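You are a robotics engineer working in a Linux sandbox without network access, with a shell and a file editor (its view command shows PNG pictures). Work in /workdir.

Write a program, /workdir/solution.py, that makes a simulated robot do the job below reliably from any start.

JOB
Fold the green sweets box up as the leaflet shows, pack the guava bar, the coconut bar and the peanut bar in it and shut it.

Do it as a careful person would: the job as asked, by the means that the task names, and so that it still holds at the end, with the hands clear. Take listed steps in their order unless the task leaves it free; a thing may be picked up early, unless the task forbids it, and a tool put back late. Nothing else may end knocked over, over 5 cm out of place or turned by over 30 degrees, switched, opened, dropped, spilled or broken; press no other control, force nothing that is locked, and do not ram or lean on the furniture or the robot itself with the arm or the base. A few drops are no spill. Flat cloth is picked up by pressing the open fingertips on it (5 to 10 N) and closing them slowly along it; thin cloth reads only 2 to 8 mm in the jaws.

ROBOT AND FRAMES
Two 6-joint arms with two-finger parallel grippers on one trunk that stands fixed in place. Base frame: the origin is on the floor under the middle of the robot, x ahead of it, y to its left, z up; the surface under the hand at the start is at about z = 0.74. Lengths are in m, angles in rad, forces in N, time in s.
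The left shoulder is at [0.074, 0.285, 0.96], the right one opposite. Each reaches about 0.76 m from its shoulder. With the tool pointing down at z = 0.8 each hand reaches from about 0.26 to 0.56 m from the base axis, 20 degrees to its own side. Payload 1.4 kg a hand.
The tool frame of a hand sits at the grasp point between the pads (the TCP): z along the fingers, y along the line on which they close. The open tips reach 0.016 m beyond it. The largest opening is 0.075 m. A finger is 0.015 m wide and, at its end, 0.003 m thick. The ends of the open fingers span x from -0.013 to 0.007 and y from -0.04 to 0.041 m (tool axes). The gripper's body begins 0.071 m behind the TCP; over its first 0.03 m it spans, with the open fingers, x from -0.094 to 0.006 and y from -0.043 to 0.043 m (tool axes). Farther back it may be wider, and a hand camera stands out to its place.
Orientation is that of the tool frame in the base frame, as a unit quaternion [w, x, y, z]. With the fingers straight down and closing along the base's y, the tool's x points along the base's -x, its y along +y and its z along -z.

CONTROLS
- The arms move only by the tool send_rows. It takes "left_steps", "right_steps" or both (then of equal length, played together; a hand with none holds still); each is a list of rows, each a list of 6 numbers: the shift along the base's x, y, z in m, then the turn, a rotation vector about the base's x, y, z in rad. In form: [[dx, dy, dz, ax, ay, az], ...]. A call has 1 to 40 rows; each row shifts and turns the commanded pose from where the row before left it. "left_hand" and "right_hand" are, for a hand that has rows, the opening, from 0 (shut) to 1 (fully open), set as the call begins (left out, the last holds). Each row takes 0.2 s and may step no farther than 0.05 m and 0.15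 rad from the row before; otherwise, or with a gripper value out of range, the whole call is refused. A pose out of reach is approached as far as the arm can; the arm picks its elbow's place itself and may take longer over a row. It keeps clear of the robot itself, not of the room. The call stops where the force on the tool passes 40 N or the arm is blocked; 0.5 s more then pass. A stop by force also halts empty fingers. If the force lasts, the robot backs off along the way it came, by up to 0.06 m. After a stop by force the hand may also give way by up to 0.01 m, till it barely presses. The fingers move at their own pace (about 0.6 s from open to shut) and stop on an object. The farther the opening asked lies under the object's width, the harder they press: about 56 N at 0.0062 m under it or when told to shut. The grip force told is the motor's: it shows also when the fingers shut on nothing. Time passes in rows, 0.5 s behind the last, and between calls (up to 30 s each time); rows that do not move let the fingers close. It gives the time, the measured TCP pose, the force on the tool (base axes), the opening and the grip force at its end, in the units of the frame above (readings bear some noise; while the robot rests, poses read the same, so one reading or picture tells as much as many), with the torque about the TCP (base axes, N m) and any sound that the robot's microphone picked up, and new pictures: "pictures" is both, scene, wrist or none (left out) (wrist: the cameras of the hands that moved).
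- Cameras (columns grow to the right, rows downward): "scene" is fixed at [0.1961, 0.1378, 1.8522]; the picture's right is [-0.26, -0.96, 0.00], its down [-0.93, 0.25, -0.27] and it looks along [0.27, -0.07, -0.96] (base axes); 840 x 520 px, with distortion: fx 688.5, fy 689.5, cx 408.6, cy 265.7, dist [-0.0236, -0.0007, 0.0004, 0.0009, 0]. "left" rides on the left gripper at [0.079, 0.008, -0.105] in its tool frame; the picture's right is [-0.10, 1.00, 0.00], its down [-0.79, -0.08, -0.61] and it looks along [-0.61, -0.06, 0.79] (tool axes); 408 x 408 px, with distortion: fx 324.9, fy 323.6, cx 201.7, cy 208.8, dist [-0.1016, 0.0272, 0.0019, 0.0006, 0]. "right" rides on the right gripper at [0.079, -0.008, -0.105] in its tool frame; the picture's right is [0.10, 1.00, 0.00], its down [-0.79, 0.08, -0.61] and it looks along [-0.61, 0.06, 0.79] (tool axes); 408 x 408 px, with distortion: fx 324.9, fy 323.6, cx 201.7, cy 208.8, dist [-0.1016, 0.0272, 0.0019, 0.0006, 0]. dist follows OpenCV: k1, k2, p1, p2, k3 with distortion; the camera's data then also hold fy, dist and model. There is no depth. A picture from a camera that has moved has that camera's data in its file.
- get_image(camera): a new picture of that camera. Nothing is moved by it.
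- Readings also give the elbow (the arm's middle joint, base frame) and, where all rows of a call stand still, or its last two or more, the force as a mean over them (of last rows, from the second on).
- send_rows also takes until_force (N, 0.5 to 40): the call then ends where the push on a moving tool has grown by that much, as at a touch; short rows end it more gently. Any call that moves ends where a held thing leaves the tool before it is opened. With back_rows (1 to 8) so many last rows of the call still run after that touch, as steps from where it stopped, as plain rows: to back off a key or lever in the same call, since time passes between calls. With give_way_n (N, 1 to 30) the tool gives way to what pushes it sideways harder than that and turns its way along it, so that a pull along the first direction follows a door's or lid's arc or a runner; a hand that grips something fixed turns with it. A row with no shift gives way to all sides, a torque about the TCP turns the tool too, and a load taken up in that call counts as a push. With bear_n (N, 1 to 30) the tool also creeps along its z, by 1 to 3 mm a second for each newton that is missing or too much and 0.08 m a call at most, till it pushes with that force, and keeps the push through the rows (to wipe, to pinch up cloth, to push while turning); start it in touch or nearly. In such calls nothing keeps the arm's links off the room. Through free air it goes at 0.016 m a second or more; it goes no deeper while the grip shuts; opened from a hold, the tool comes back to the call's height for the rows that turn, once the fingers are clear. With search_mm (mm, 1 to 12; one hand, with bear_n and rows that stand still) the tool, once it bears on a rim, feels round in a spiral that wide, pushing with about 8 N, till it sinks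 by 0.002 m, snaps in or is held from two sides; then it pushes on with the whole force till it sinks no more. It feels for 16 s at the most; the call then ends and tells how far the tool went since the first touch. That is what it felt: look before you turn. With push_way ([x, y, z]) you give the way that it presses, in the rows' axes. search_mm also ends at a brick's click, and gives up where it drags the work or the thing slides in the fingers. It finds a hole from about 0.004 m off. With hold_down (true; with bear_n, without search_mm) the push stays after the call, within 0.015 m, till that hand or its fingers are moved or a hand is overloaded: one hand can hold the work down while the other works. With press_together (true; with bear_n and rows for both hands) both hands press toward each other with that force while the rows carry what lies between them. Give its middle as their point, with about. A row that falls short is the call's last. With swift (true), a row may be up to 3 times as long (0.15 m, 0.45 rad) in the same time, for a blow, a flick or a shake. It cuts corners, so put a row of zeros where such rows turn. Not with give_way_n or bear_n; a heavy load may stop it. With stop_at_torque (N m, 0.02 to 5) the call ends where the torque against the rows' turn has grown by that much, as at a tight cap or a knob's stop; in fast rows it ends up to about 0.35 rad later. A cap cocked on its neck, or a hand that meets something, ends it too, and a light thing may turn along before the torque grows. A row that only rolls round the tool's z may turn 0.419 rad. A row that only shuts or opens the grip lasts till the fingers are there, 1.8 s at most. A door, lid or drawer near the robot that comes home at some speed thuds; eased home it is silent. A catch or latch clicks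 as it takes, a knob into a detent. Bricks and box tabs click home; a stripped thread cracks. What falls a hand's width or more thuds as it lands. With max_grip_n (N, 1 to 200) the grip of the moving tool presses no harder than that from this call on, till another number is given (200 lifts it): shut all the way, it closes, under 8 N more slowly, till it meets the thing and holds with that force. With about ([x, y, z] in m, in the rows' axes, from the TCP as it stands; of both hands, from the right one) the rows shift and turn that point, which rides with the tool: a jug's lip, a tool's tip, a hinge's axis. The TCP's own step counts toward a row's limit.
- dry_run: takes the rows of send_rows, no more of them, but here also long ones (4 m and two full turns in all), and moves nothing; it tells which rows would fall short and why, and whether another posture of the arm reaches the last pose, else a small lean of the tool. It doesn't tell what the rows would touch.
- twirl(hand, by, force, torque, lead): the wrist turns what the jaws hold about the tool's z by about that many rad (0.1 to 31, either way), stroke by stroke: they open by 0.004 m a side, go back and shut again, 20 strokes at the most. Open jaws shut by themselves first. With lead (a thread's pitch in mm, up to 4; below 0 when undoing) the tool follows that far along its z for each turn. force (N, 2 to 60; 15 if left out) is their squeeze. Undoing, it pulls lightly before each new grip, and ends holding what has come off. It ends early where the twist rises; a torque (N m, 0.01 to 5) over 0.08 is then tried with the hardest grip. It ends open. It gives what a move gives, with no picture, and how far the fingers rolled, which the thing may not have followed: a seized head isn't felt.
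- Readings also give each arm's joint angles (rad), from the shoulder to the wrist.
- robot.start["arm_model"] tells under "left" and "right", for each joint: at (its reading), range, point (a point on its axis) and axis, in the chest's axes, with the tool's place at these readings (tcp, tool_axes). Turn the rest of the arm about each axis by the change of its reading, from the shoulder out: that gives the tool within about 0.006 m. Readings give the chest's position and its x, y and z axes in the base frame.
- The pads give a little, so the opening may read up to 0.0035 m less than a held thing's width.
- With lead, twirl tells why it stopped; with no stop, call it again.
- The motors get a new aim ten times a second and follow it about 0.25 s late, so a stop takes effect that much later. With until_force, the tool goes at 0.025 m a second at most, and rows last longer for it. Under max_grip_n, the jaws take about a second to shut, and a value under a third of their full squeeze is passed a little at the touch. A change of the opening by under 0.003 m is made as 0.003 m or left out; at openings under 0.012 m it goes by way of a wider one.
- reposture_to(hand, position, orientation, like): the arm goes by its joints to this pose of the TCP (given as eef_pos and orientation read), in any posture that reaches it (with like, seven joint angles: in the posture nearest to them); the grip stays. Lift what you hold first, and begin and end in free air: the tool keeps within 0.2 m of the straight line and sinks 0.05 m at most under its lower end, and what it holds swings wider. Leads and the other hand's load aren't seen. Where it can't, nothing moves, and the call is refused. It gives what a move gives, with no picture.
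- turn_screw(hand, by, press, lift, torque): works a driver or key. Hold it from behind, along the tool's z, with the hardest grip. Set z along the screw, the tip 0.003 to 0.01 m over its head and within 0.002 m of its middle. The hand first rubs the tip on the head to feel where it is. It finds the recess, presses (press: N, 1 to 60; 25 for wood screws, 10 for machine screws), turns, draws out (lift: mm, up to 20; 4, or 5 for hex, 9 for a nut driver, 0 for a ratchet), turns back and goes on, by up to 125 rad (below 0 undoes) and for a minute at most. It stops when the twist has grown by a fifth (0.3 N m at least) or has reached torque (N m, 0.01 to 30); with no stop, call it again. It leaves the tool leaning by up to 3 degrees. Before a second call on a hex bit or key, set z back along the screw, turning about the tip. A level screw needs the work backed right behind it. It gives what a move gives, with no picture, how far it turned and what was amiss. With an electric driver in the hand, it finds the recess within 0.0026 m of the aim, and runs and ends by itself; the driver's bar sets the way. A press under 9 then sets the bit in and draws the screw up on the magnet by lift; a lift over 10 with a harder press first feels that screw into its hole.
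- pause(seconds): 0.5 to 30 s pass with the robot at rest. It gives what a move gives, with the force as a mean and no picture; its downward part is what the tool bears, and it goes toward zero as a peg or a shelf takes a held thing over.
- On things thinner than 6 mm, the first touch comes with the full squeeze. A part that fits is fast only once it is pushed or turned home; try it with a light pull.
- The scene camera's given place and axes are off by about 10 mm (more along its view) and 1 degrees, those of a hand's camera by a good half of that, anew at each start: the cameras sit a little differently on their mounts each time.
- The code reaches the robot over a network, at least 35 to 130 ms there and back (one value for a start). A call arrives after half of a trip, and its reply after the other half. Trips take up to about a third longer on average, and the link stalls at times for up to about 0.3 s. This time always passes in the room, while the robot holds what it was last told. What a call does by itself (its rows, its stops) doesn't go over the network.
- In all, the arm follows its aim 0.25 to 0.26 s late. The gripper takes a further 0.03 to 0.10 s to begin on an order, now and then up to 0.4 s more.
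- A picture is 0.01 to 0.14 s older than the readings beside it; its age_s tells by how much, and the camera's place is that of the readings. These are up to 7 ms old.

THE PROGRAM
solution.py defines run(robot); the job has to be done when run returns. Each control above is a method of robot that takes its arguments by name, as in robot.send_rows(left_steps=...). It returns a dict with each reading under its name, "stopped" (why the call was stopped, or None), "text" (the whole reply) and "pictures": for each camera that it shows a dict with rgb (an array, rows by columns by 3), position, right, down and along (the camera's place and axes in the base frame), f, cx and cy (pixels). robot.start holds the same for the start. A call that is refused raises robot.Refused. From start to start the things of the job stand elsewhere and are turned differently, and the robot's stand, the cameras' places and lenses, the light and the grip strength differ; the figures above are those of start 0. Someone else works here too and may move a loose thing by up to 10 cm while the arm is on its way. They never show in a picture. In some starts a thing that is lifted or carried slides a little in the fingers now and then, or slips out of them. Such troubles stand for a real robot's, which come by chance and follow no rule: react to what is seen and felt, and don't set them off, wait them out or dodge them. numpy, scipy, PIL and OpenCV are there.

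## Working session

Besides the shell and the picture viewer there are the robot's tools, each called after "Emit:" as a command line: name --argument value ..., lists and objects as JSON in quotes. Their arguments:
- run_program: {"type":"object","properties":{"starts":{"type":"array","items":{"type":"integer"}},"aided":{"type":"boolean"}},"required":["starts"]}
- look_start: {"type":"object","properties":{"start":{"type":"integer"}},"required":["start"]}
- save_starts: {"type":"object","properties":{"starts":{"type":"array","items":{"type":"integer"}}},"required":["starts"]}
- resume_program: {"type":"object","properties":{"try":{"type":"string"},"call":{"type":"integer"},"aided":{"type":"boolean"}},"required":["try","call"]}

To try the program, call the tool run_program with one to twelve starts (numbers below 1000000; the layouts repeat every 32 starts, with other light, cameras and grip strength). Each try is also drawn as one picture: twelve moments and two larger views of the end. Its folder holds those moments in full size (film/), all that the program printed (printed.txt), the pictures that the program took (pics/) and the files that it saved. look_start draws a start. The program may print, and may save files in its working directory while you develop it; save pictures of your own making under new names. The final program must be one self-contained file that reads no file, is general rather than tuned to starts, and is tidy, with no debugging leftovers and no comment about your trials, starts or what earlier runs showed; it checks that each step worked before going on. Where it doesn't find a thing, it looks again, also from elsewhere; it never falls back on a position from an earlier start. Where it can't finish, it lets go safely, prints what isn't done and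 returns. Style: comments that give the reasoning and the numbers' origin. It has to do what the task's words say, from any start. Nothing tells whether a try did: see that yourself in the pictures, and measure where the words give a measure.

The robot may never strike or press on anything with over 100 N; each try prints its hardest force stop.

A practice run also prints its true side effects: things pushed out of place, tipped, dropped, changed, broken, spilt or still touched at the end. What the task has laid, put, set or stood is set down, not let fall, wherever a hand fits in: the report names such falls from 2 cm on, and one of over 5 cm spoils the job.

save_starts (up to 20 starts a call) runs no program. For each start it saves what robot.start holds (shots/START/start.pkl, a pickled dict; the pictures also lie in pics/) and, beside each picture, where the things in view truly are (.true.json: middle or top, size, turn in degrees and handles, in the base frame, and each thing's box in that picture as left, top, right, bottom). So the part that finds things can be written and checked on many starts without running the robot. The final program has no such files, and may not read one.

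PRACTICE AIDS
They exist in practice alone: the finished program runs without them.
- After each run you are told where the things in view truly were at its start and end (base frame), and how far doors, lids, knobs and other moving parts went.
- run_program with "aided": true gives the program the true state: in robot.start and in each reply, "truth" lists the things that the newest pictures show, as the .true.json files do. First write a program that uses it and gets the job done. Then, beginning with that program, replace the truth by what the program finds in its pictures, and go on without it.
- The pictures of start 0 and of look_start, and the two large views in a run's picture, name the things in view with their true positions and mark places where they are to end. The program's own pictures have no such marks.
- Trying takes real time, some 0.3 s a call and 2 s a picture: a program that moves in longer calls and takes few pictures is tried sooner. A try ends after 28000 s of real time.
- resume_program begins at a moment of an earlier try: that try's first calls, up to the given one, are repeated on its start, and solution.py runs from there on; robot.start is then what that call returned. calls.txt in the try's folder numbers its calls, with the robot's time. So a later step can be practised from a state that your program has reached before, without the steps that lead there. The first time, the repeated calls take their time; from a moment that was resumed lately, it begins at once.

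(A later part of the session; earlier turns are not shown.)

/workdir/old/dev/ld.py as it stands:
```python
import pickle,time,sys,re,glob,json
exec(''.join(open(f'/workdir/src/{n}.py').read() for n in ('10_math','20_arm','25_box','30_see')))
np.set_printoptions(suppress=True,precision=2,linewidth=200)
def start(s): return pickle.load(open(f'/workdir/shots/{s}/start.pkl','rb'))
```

```bash
cd /workdir; cat src/10_math.py src/20_arm.py src/25_box.py
```

```text
import cv2
import numpy as np
from scipy import ndimage
from scipy.optimize import least_squares
from scipy.spatial.transform import Rotation

TABLE = 740.0                       # height of the table's top, from the task's sheet
UP = np.array([0.0, 0.0, 1.0])
DOWN = np.diag([-1.0, 1.0, -1.0])   # the tool with its fingers down, closing along y


class Trouble(Exception):
    """A step did not work."""


# ---------------------------------------------------------------- small geometry

def vec(*values):
    return np.array(values, float)


def length(v):
    return np.sqrt((v * v).sum(-1))


def unit(v):
    return v / (length(v)[..., None] + 1e-12)


def cross(a, b):
    return np.stack([a[..., 1] * b[..., 2] - a[..., 2] * b[..., 1],
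                     a[..., 2] * b[..., 0] - a[..., 0] * b[..., 2],
                     a[..., 0] * b[..., 1] - a[..., 1] * b[..., 0]], -1)


def turn(rotvec):
    return cv2.Rodrigues(np.asarray(rotvec, float))[0]


def turn_of(matrix):
    return Rotation.from_matrix(matrix).as_rotvec()


def rot_x(degrees):
    return turn([np.radians(degrees), 0, 0])


def rot_z(degrees):
    return turn([0, 0, np.radians(degrees)])


def heading(v):
    return np.degrees(np.arctan2(v[1], v[0]))


def wrap(degrees):
    return (degrees + 180) % 360 - 180


def hand(body, lean_x=0, lean_y=0):
    """Tool axes with the fingers down and the wrist leaning toward +x and +y by so many degrees.

    Each finger is a fin with one straight edge. Its slanted edge and the gripper's body point toward
    the heading `body`; the camera is on the other side and looks that way.
    """
    return turn(np.radians([-lean_y, lean_x, 0])) @ rot_z(body) @ DOWN


def hand_angles(axes):
    """The arguments of `hand` that give these tool axes."""
    back = -axes[:, 2]
    lean = unit(back[:2]) * np.degrees(np.arccos(np.clip(back[2], -1, 1)))
    return vec(heading(-(turn(np.radians([lean[1], -lean[0], 0])) @ axes)[:, 0]), *lean)


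# ---------------------------------------------------------------- the arms

def picture_camera(picture):
    """The place and axes that the robot tells for a picture's camera."""
    axes = np.array([picture["right"], picture["down"], picture["along"]]).T
    return vec(*picture["position"]) * 1000 - TABLE * UP, Rotation.from_matrix(axes).as_matrix()


class Arm:
    """One arm's kinematics, with the errors between its motors' readings and its real pose.

    A pose is (middle between the fingertips, tool axes). Calibration fills in `errors`.
    """

    JOINTS = [0, 1, 3, 4, 5, 6]     # the third of the seven readings is no joint on this robot
    FRICTION = vec(4, 14, 10, 6, 9, 8) / 1000       # rad by which a joint trails its command in free air
    STIFFNESS = vec(80, 80, 80, 10, 10, 10) * 1000  # N mm per rad, from pressing on the table
    SAG = vec(0, 2, 1, 12, 6, 0) / 1000             # rad per N m by which the links give beyond the motors
    SPARE = 0.07                                    # rad kept from each joint's end, to lead and press with
    TIP = 16                                        # from the TCP to the fingertips

    def __init__(self, name, start):
        model, chest = start["arm_model"][name], vec(*start["chest position"])
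        self.name = name
        self.side = 1 if name == "left" else -1     # the sign of its shoulder's y
        self.zero = np.array(model["at"])[self.JOINTS]
        self.limits = np.array(model["range"])[self.JOINTS].T + [[self.SPARE], [-self.SPARE]]
        self.points = (np.array(model["point"])[self.JOINTS] + chest) * 1000 - TABLE * UP
        self.axes = unit(np.array(model["axis"])[self.JOINTS])
        self.skew = cross(np.eye(3), self.axes[:, None])
        self.tool = Rotation.from_matrix(np.array(model["tool_axes"]).T).as_matrix()
        self.tip = (np.array(model["tcp"]) + chest) * 1000 - TABLE * UP + self.tool[:, 2] * self.TIP
        self.errors = np.zeros((3, 6))              # the camera's shift and turn; the joints' offsets; their sag
        self.table_colour = None                    # as this arm's camera sees it
        self.read(start)
        self.forget_command()
        place, tool = self.chain(self.q)[:2]
        camera = picture_camera(start["pictures"][name])
        self.bracket = tool.T @ (camera[0] - place), tool.T @ camera[1]

    def read(self, reply):
        self.q = np.array(reply[self.name + "_joint angles"])[self.JOINTS]
        self.width = reply[self.name + "_gripper_width"] * 1000
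        self.grip = reply[self.name + "_grip_force"]

    def forget_command(self):
        self.command = self.q.copy()                # what the motors were last told
        self.goal = self.q.copy()                   # where they were meant to get by that
        self.lead = np.zeros(6)                     # the share of the command that beats friction
        self.bias = np.zeros(6)                     # the share that takes out a miss that was measured
        self.push = np.zeros(6)                     # the force and torque that the fingertips are to exert

    def chain(self, q):
        """Fingertips, tool axes, and each joint's point and axis of an ideal arm; q may be a stack."""
        angle = (q - self.zero)[..., None, None]
        steps = np.eye(3) + np.sin(angle) * self.skew + (1 - np.cos(angle)) * (self.skew @ self.skew)
        rotation, shift, points, axes = np.broadcast_to(np.eye(3), (*q.shape[:-1], 3, 3)), 0, [], []
        for j in range(6):
            points.append(rotation @ self.points[j] + shift)
            axes.append(rotation @ self.axes[j])
            rotation = rotation @ steps[..., j, :, :]
            shift = points[j] - rotation @ self.points[j]
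        return rotation @ self.tip + shift, rotation @ self.tool, np.stack(points, -2), np.stack(axes, -2)

    def weight(self, q):
        """Torque (N m) of the arm's own weight at each joint, from rough link masses (kg)."""
        place, tool, points, axes = self.chain(q)
        masses = vec(0, 1.2, 1.0, 0.4, 0.35, 0.6)[:, None]
        middles = points.copy()
        middles[..., 1:3, :] = (points[..., 1:3, :] + points[..., 2:4, :]) / 2
        middles[..., 3:5, :] = points[..., 4:6, :]
        middles[..., 5, :] = place + tool @ vec(-44, 0, -116)
        beyond = np.triu(np.ones((6, 6)))
        lever = beyond @ (masses * middles) - beyond @ masses * points
        return (cross(lever, -9.81 * UP) * axes).sum(-1) / 1000

    def real(self, q):
        return self.chain(q + self.errors[1] + (self.SAG + self.errors[2]) * self.weight(q))

    def pose(self, q=None):
        return self.real(self.q if q is None else q)[:2]

    def mount(self):
        """The camera's place and axes in the tool's frame, from the fingertips."""
        return self.bracket[0] + self.errors[0, :3], turn(self.errors[0, 3:]) @ self.bracket[1]

    def camera(self, q):
        (place, tool), (shift, axes) = self.pose(q), self.mount()
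        return place + tool @ shift, tool @ axes

    def jacobian(self, q):
        place, tool, points, axes = self.real(q)
        return place, tool, np.vstack([cross(axes, place - points).T, axes.T])

    def solve(self, pose, q=None, give=15):
        """The readings near q at which the hand really has this pose; None if there are none.

        Where a joint comes to its end, the fingertips still go to their place, and the hand may be
        turned by up to `give` degrees from what was asked.
        """
        if q is None:
            plane = heading(pose[0] - self.points[0])
            q = vec(np.radians(plane), 0.5, 1.4, 1.0, 1.57, np.radians(plane - hand_angles(pose[1])[0]))
        low, high = self.limits
        weights = vec(1, 1, 1, 25, 25, 25)
        q = np.clip(q, low, high)
        for _ in range(30):
            place, tool, jacobian = self.jacobian(q)
            miss = np.r_[pose[0] - place, turn_of(pose[1] @ tool.T)]
            free = np.ones(6, bool)
            for _ in range(3):
                part = jacobian * weights[:, None] * free
                step = np.linalg.solve(part.T @ part + np.eye(6), part.T @ (miss * weights))
                stuck = ((q <= low) & (step < 0)) | ((q >= high) & (step > 0))
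                if not stuck.any():
                    break
                free &= ~stuck
            size = np.abs(step).max()
            q = np.clip(q + step * min(1, 0.4 / (size + 1e-9)), low, high)
            if size < 0.002:
                return q if length(miss[:3]) < 3 and np.degrees(length(miss[3:])) < give + 0.3 else None
        return None

    def margin(self, q):
        """How far the tightest joint is from where it may go (rad)."""
        return np.minimum(q - self.limits[0], self.limits[1] - q).min()


# ---------------------------------------------------------------- the box

CARD = 3.0                          # the card's thickness; the creases bend about its middle
LEFT, RIGHT = -1, 1                 # the box's sides, as signs of its x
SIDES = (RIGHT, LEFT)


def make_panels():
    """Each panel's parent, a point of its crease, the way out from there, and its outline when flat.

    The box's frame: origin under the middle of the floor panel, y toward the lid, z up. The sizes were
    measured in hand-camera pictures of the flat blank.
    """
    def mirrored(half):
        return half + [(-x, y) for x, y in half[::-1]]

    panels = {
        "floor": (None, (0, 0), (0, 1), mirrored([(83.2, -56.6), (83.2, 56.6)])),
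        "front": ("floor", (0, -56.6), (0, -1),
                  mirrored([(5.4, -109.9), (9.6, -114), (11, -119.4), (79.8, -119.4), (79.8, -56.6)])),
        "back": ("floor", (0, 56.6), (0, 1), mirrored([(79.8, 56.6), (79.8, 119.4)])),
        "lid": ("back", (0, 119.4), (0, 1), mirrored([(72.1, 119.4), (72.1, 229.1)])),
        "tuck": ("lid", (0, 229.1), (0, 1),
                 mirrored([(67.3, 229.1), (67.3, 268.5), (64.4, 275.4), (60.2, 280.8), (54.5, 284.3), (48, 286.3)]))}
    ear = [(79.8, 59), (131, 59), (132.5, 63), (132.5, 101.6), (107.5, 115.6), (79.8, 117.3)]
    wing = [(72.1, 121.9), (73.9, 121.9), (88.9, 127), (102, 136.6), (116.4, 153.8), (126, 169.2), (126, 203.9),
            (72.1, 222.9)]
    for side in SIDES:
        for name, parent, crease, outline in (
                ("front ear", "front", 79.8, [(x, -y) for x, y in ear[::-1]]),
                ("back ear", "back", 79.8, ear),
                ("wing", "lid", 72.1, wing),
                ("outer", "floor", 83.2, [(83.2, -57.9), (146.3, -57.9), (146.3, 57.9), (83.2, 57.9)]),
                ("top", ("outer", side), 146.3, [(146.3, -57.9), (152.9, -53.8), (152.9, 53.8), (146.3, 57.9)]),
                ("inner", ("top", side), 152.9, [(152.9, -53.8), (214.6, -50.7), (214.6, 50.7), (152.9, 53.8)])):
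            panels[name, side] = (parent, (side * crease, 0), (side, 0), [(side * x, y) for x, y in outline[::side]])
    return {name: (parent, vec(*crease, CARD / 2), vec(*out, 0), np.array([(x, y, CARD / 2) for x, y in outline]))
            for name, (parent, crease, out, outline) in panels.items()}


PANELS = make_panels()
NAMES = list(PANELS)
CREASES = NAMES[1:]                 # a crease has the name of the panel that swings on it


def hangs_on(name, crease):
    return name is not None and (name == crease or hangs_on(PANELS[name][0], crease))


HANGS = np.array([[hangs_on(name, crease) for crease in CREASES] for name in NAMES])


def draw_plan():
    """The flat blank at two pixels a millimetre: each panel's number, and -1 beside the card."""
    plan = np.full((1200, 1200), -1, np.int8)
    for number, name in enumerate(NAMES):
        cv2.fillPoly(plan, [np.rint(PANELS[name][3][:, :2] * 2 + 600).astype(np.int32)], number)
    return plan


PLAN = draw_plan()


def panel_at(points):
    cells = np.clip(points[..., :2] * 2 + 600.5, 0, 1199).astype(int)
    return PLAN[cells[..., 1], cells[..., 0]]


def edge_points():
    """Points every 4 mm round each panel: their place, the edge's direction, their panel, and if it is cut.

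    A crease is listed once for either way that it may face.
    """
    found = []
    for number, name in enumerate(NAMES):
        outline = PANELS[name][3]
        for a, b in zip(outline, np.roll(outline, -1, 0)):
            along = unit(b - a)
            for distance in np.arange(3, length(b - a) - 2, 4):
                point = a + along * distance
                beyond = panel_at(point + cross(along, UP) * 1.2)
                neighbour = NAMES[beyond] if beyond >= 0 else "air"
                if neighbour == PANELS[name][0]:
                    found += [(point, along, number, False), (point, -along, number, False)]
                elif neighbour == "air" or PANELS[neighbour][0] != name:
                    found.append((point, along, number, True))
    return [np.array(column) for column in zip(*found)]


def face_points():
    """Points every 14 mm all over the blank, and their panels."""
    grid = np.mgrid[-210:211:14, -112:287:14, 0:1].reshape(3, -1).T + UP * CARD / 2
    return grid[panel_at(grid) >= 0], panel_at(grid)[panel_at(grid) >= 0]


EDGES = edge_points()
FACES = face_points()


def fold(angles):
    """For creases bent by these angles (degrees), the panels' turns and shifts from their flat places."""
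    turns, shifts = [np.eye(3)], [np.zeros(3)]
    for name in CREASES:
        parent, crease, out, _ = PANELS[name]
        bend = turn(cross(out, UP) * np.radians(angles.get(name, 0)))
        turns.append(turns[NAMES.index(parent)] @ bend)
        shifts.append(shifts[NAMES.index(parent)] + turns[NAMES.index(parent)] @ crease - turns[-1] @ crease)
    return np.array(turns), np.array(shifts)


def on_panel(name, x, y, angles, off=0):
    """Where the blank's point (x, y) lies, taken `off` out from the card's outer face, and the way inward."""
    turns, shifts = fold(angles)
    number = NAMES.index(name)
    return turns[number] @ vec(x, y, -off) + shifts[number], turns[number] @ UP


class Box:
    """Where the box lies and how its creases are bent."""

    def __init__(self, x, y, yaw, angles=()):
        self.place, self.axes = vec(x, y, 0), rot_z(yaw)
        self.angles = {name: 0.0 for name in CREASES} | dict(angles)

    @property
    def spot(self):
        return vec(*self.place[:2], heading(self.axes[:, 0]))

    def bent(self, angles):
        """A copy, lying level, with some creases bent otherwise."""
        return Box(*self.spot, self.angles | angles)

    def panels(self):
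        """The panels' turns and shifts from the flat blank to the robot's frame."""
        turns, shifts = fold(self.angles)
        return self.axes @ turns, shifts @ self.axes.T + self.place

    def faces(self):
        turns, shifts = self.panels()
        return np.einsum("nij,nj->ni", turns[FACES[1]], FACES[0]) + shifts[FACES[1]]

    def depths(self, eye, rays):
        """How far along each ray each panel lies; infinite where the ray passes it by."""
        turns, shifts = self.panels()
        eyes, ways = np.einsum("pji,pj->pi", turns, eye - shifts)[:, None], rays @ turns
        depth = (CARD / 2 - eyes[..., 2]) / (ways[..., 2] + 1e-9)
        hit = panel_at(eyes + ways * depth[..., None]) == np.arange(len(NAMES))[:, None]
        return np.where(hit & (depth > 0), depth, np.inf)

    def borders(self, eye):
        """Where green borders on something else as seen from `eye`: points, ways outward, panels.

        That is so along the box's outline, and along its cut edges, which are brown.
        """
        flat, along, panel, cut = EDGES
        turns, shifts = (part[panel] for part in self.panels())
        points = np.einsum("nij,nj->ni", turns, flat) + shifts
        along, face = np.einsum("nij,nj->ni", turns, along), turns[..., 2]
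        distance = length(points - eye)
        rays = (points - eye) / distance[:, None]
        facing = -(rays * face).sum(1)
        out = unit(cross(rays, along)) * np.where(cut, np.sign(facing), 1)[:, None]
        points = points + np.where(cut[:, None], face * np.sign(facing)[:, None], out) * CARD / 2
        depths = self.depths(eye, unit(points + out * 2 - eye))
        depths[panel[cut], cut] = np.inf
        behind = depths.min(0) - distance
        shows_cut = cut & (-(rays * cross(along, face)).sum(1) * CARD > distance / 180)    # two pixels wide
        seen = (np.isinf(behind) | (shows_cut & (behind > 6))) & (~cut | (np.abs(facing) > 0.15))
        return points[seen], out[seen], panel[seen]
```

```bash
cd /workdir; cat src/30_see.py dev/ld.py dev/t1.py
```

```text
# ---------------------------------------------------------------- seeing the box

class View:
    """A hand camera's picture, with the arm's readings of that moment."""

    def __init__(self, arm, picture):
        self.arm, self.q, self.picture = arm, arm.q.copy(), picture

    @property
    def camera(self):
        return self.arm.camera(self.q)

    def project(self, points, camera=None):
        """The pixels of points; far outside the picture for points that are out of view."""
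        place, axes = camera or self.camera
        local, lens = (points - place) @ axes, self.picture
        x, y = (local[..., i] / np.maximum(local[..., 2], 1) for i in (0, 1))
        k1, k2, p1, p2, k3 = lens["dist"]
        r = np.minimum(x * x + y * y, 2.0)
        gain = 1 + r * (k1 + r * (k2 + r * k3))
        u = lens["f"] * (x * gain + 2 * p1 * x * y + p2 * (r + 2 * x * x)) + lens["cx"]
        v = lens["fy"] * (y * gain + p1 * (r + 2 * y * y) + 2 * p2 * x * y) + lens["cy"]
        return np.stack([u, v], -1)

    def colours(self):
        """The picture with the table's colour as white, which takes out the camera's cast and brightness."""
        return cv2.GaussianBlur(self.picture["rgb"] / self.arm.table_colour, (0, 0), 0.6)

    def layers(self):
        """Per pixel: green less red; the same as a share, which shade does not change; 1 if it shows anything.

        Wide dark patches show nothing: they are the grippers.
        """
        colours = self.colours()
        red, green = colours[..., 0], colours[..., 1]
        share = (green - red) / (green + red + 0.06)
        dark = ((colours.max(2) < 0.5) & (share < GREEN)).astype(np.uint8)
        dark = cv2.dilate(cv2.morphologyEx(dark, cv2.MORPH_OPEN, np.ones((7, 7))), np.ones((3, 3)))
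        return np.dstack([green - red, share, 1 - dark])


GREEN = 0.2                         # the card's share of green over red is about 0.4, the table's 0


def sample(image, pixels):
    pixels = np.clip(pixels, -1e4, 1e4).astype(np.float32)
    return cv2.remap(image, pixels[..., 0], pixels[..., 1], cv2.INTER_LINEAR)


def table_colour(views):
    """The table's colour: it fills most of the pictures' upper part, above the fingers."""
    rgb = np.array([view.picture["rgb"][:160:4, ::4] for view in views], np.float32).reshape(-1, 3)
    return np.median(rgb[(rgb[:, 0] > 0.9 * rgb[:, 1]) & (rgb[:, 0] < 1.35 * rgb[:, 1])], axis=0)


def match_borders(view, layers, camera, box, reach):
    """Look across each border that the box should show for the end of the green, within `reach` pixels.

    Returns points, ways outward, panels, pixels per mm, and how many pixels outward the border is seen
    (NaN where it is missing).
    """
    points, out, panel = box.borders(camera[0])
    pixels = view.project(points, camera)
    across = view.project(points + out, camera) - pixels
    shown = (sample(layers, pixels[None] + unit(across) * vec(-3, 3)[:, None, None])[..., 2] > 0.99).all(0)
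    points, out, panel, pixels, across = (part[shown] for part in (points, out, panel, pixels, across))
    if not shown.any():
        return points, out, panel, np.zeros(0), np.zeros(0)
    steps = np.arange(-reach - 3, reach + 3.1, 0.5)
    excess, share, shows = sample(layers, pixels[:, None] + unit(across)[:, None] * steps[:, None]).transpose(2, 0, 1)
    inside, outside = share[:, :-12], np.minimum(share[:, 9:-3], share[:, 12:])
    slope = -ndimage.gaussian_filter1d(excess, 1.2, axis=1, order=1)
    before, peak, after = slope[:, 5:-7], slope[:, 6:-6], slope[:, 7:-5]
    edge = ((inside > GREEN) & (outside < 0.6 * inside) & (shows[:, 12:] > 0.99)
            & (peak >= np.maximum(before, after)) & (peak > 0.002))
    score = np.where(edge, peak * np.exp(-2 * (steps[6:-6] / reach) ** 2), 0)
    best = np.arange(len(points)), score.argmax(1)
    fine = 0.25 * (before - after)[best] / ((before - 2 * peak + after)[best] - 1e-9)
    return points, out, panel, length(across), np.where(edge[best], steps[6:-6][best[1]] + fine, np.nan)


def fit_box(views, box, doubts, slack=1.0, reaches=(20, 14, 10, 7, 5, 4, 3, 3)):
    """Move and bend the box till its borders lie on those in the pictures.

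    doubts: by how many degrees each crease may be off. Play in the joints shifts each camera by about
    1.5 mm and 0.3 degrees, times `slack`; with no slack the box may instead hover and tilt freely.
    Returns the box, the share of its borders that is seen, their count, and the covariance of its pose.
    """
    box, cameras = box.bent({}), [view.camera for view in views]
    layers = [view.layers() for view in views]
    spread = np.r_[(30, 30, 1.5, 0.015, 0.015, 0.2) if slack else (40, 40, 40, 0.1, 0.1, 0.2),
                   np.radians([doubts.get(name, 0) for name in CREASES]),
                   np.tile([1.5, 1.5, 1.5, 0.005, 0.005, 0.005], len(views)) * slack] + 1e-6
    total = np.zeros(len(spread))
    for reach in reaches:
        turns, shifts = (part[1:] for part in box.panels())
        pivots = np.einsum("pij,pj->pi", turns, [PANELS[name][1] for name in CREASES]) + shifts
        hinges = np.einsum("pij,pj->pi", turns, [cross(PANELS[name][2], UP) for name in CREASES])
        rows, misses = [], []
        for i, view in enumerate(views):
            points, out, panel, scale, miss = match_borders(view, layers[i], cameras[i], box, reach)
            row = np.zeros((len(points), len(spread)))
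            row[:, :6] = np.hstack([out, cross(points - box.place, out)])
            row[:, 6:22] = (cross(hinges, points[:, None] - pivots) * out[:, None]).sum(2) * HANGS[panel]
            row[:, 22 + 6 * i:28 + 6 * i] = -np.hstack([out, cross(points - cameras[i][0], out)])
            rows.append(row * scale[:, None] * spread)
            misses.append(miss)
        rows, misses = np.vstack(rows), np.concatenate(misses)
        found = ~np.isnan(misses)
        rows, misses = rows[found], misses[found]
        step = np.zeros(len(spread))
        for _ in range(3):
            # Neighbouring points err alike, so each counts as if it were 1.5 pixels off.
            weights = 1 / 1.5 ** 2 / (1 + ((misses - rows @ step) / (reach / 3)) ** 2)
            normal = rows.T * weights @ rows + np.eye(len(spread))
            step = np.linalg.solve(normal, rows.T @ (weights * misses) - total)
        total += step
        step = step * spread
        box.place, box.axes = box.place + step[:3], turn(step[3:6]) @ box.axes
        box.angles = {name: box.angles[name] + change for name, change in zip(CREASES, np.degrees(step[6:22]))}
        cameras = [(place + move[:3], turn(move[3:]) @ axes)
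                   for (place, axes), move in zip(cameras, step[22:].reshape(-1, 6))]
    seen = (np.abs(misses) < 1.5).sum()
    return box, seen / max(1, len(found)), seen, (np.linalg.inv(normal) * np.outer(spread, spread))[:6, :6], cameras


import pickle,time,sys,re,glob,json,os
exec(''.join(open(f).read() for f in sorted(glob.glob('/workdir/src/[1-8]*.py'))))
np.set_printoptions(suppress=True,precision=1,linewidth=200)
def start(s): return pickle.load(open(f'/workdir/shots/{s}/start.pkl','rb'))
LONG={'front wall':'front','back wall':'back','lid':'lid','tuck flap':'tuck'}
for s_,n_ in ((1,'right'),(-1,'left')):
    LONG|={f'{n_} outer wall':('outer',s_),f'{n_} wall top':('top',s_),f'{n_} inner wall':('inner',s_),f'{n_} front ear':('front ear',s_),f'{n_} back ear':('back ear',s_),f'{n_} lid wing':('wing',s_)}
def short(k): return k[0].upper() if isinstance(k,str) else ('R' if k[1]>0 else 'L')+''.join(w[0] for w in k[0].split()).upper()
def true_angles(r): return {LONG[t['name'][17:]]:t['now'] for t in r.get('truth',[]) if 'now' in t}
def true_spot(r,name='green sweets box'):
    for t in r.get('truth',[]):
        if t['name']==name: return vec(t['centre'][0]*1000,t['centre'][1]*1000,t['yaw'])
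def fmt(A,lim=1.5): return ' '.join(f'{short(k)}{v:.0f}' for k,v in A.items() if abs(v)>lim)
def overlay(view,box,camera=None,zoom=2,reach=3):
    camera=camera or view.camera
    im=cv2.resize(view.picture['rgb'][...,::-1],None,fx=zoom,fy=zoom,interpolation=cv2.INTER_CUBIC).copy()
    pts,out,panel,sc,miss=match_borders(view,view.layers(),camera,box,reach)
    for p,m in zip(view.project(pts,camera),miss):
        cv2.circle(im,tuple(np.rint((p+.5)*zoom-.5).astype(int)),1,(255,255,0) if abs(m)<1.5 else (0,0,255),-1)
    return im
def sheet(ims,cols,out='/workdir/v/m.png'):
    ims=list(ims); ims+=[np.zeros_like(ims[0])]*(-len(ims)%cols)
    cv2.imwrite(out,np.vstack([np.hstack(ims[i:i+cols]) for i in range(0,len(ims),cols)]))
exec(open('/workdir/dev/ld.py').read())
CAL={'left': [[0.00307, -0.00193, 0.00551, 0.00195, -0.00199, -0.00017], [-0.02595, -0.01773, 0.00622, -0.01842, -0.02099, 0.03461], [-0.0, 0.00171, 8e-05, 0.01587, 0.00846, 0.0]], 'right': [[-0.00686, -0.00245, 0.00265, 0.00121, 0.00501, -0.00306], [0.02453, -0.02658, 0.01492, -0.06748, 0.03598, -0.00296], [0.0, 0.0014, -0.0008, 0.01266, 0.00374, -0.0]]}
S=start(15); arms=[Arm(h,S) for h in ('left','right')]
L4=pickle.load(open('runs/004_start15/log.pkl','rb'))
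for a in arms:
    a.errors=np.array(CAL[a.name]); a.errors[0,:3]*=1000; a.errors[2]-=a.SAG
    a.table_colour=table_colour([View(a,r['pictures'][a.name]) for r in L4 if a.name in r.get('pictures',{})]); print(a.table_colour)
def seen(t):
    a,b=vec(458,-19,-160),vec(467,-14,-158.74); d=b[2]-a[2]
    return vec(*(b[:2]+rot_z(d)[:2,:2]@(t[:2]-a[:2])),t[2]+d)
ims=[]
for run,calls in [(s.split(':')[0],s.split(':')[1]) for s in sys.argv[1:]]:
    log=pickle.load(open(f'runs/{run}_start15/log.pkl','rb')); A={}; spot=None
    if calls=='?': print([(i+1,len(r['pictures'])) for i,r in enumerate(log) if r.get('pictures')]); continue
    for i,r in enumerate(log):
        A|=true_angles(r); t=true_spot(r); spot=spot if t is None else seen(t)
        if str(i+1) in calls.split(','):
            views=[]
            for a in arms:
                a.read(r)
                if a.name in r['pictures']: views.append(View(a,r['pictures'][a.name]))
            rng=np.random.default_rng(i); t0=time.time()
            g=Box(*(spot+[5,-5,2]),{k:v+(rng.normal()*4 if abs(v)>10 and k[0] not in ('outer','top','inner') else 0) for k,v in A.items()})
            b,share,n,cov,cams=fit_box(views,g,{k:(8 if abs(A.get(k,0))>10 else 2) for k in CREASES})
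            print(run,i+1,'%.2f'%share,n,b.spot-spot,'z%.1f'%b.place[2],fmt({k:b.angles[k]-A.get(k,0) for k in CREASES}),'|',fmt(A),'%.2fs'%(time.time()-t0))
            ims+=[overlay(v,b,c) for v,c in zip(views,cams)]
if ims: sheet(ims,2)
```

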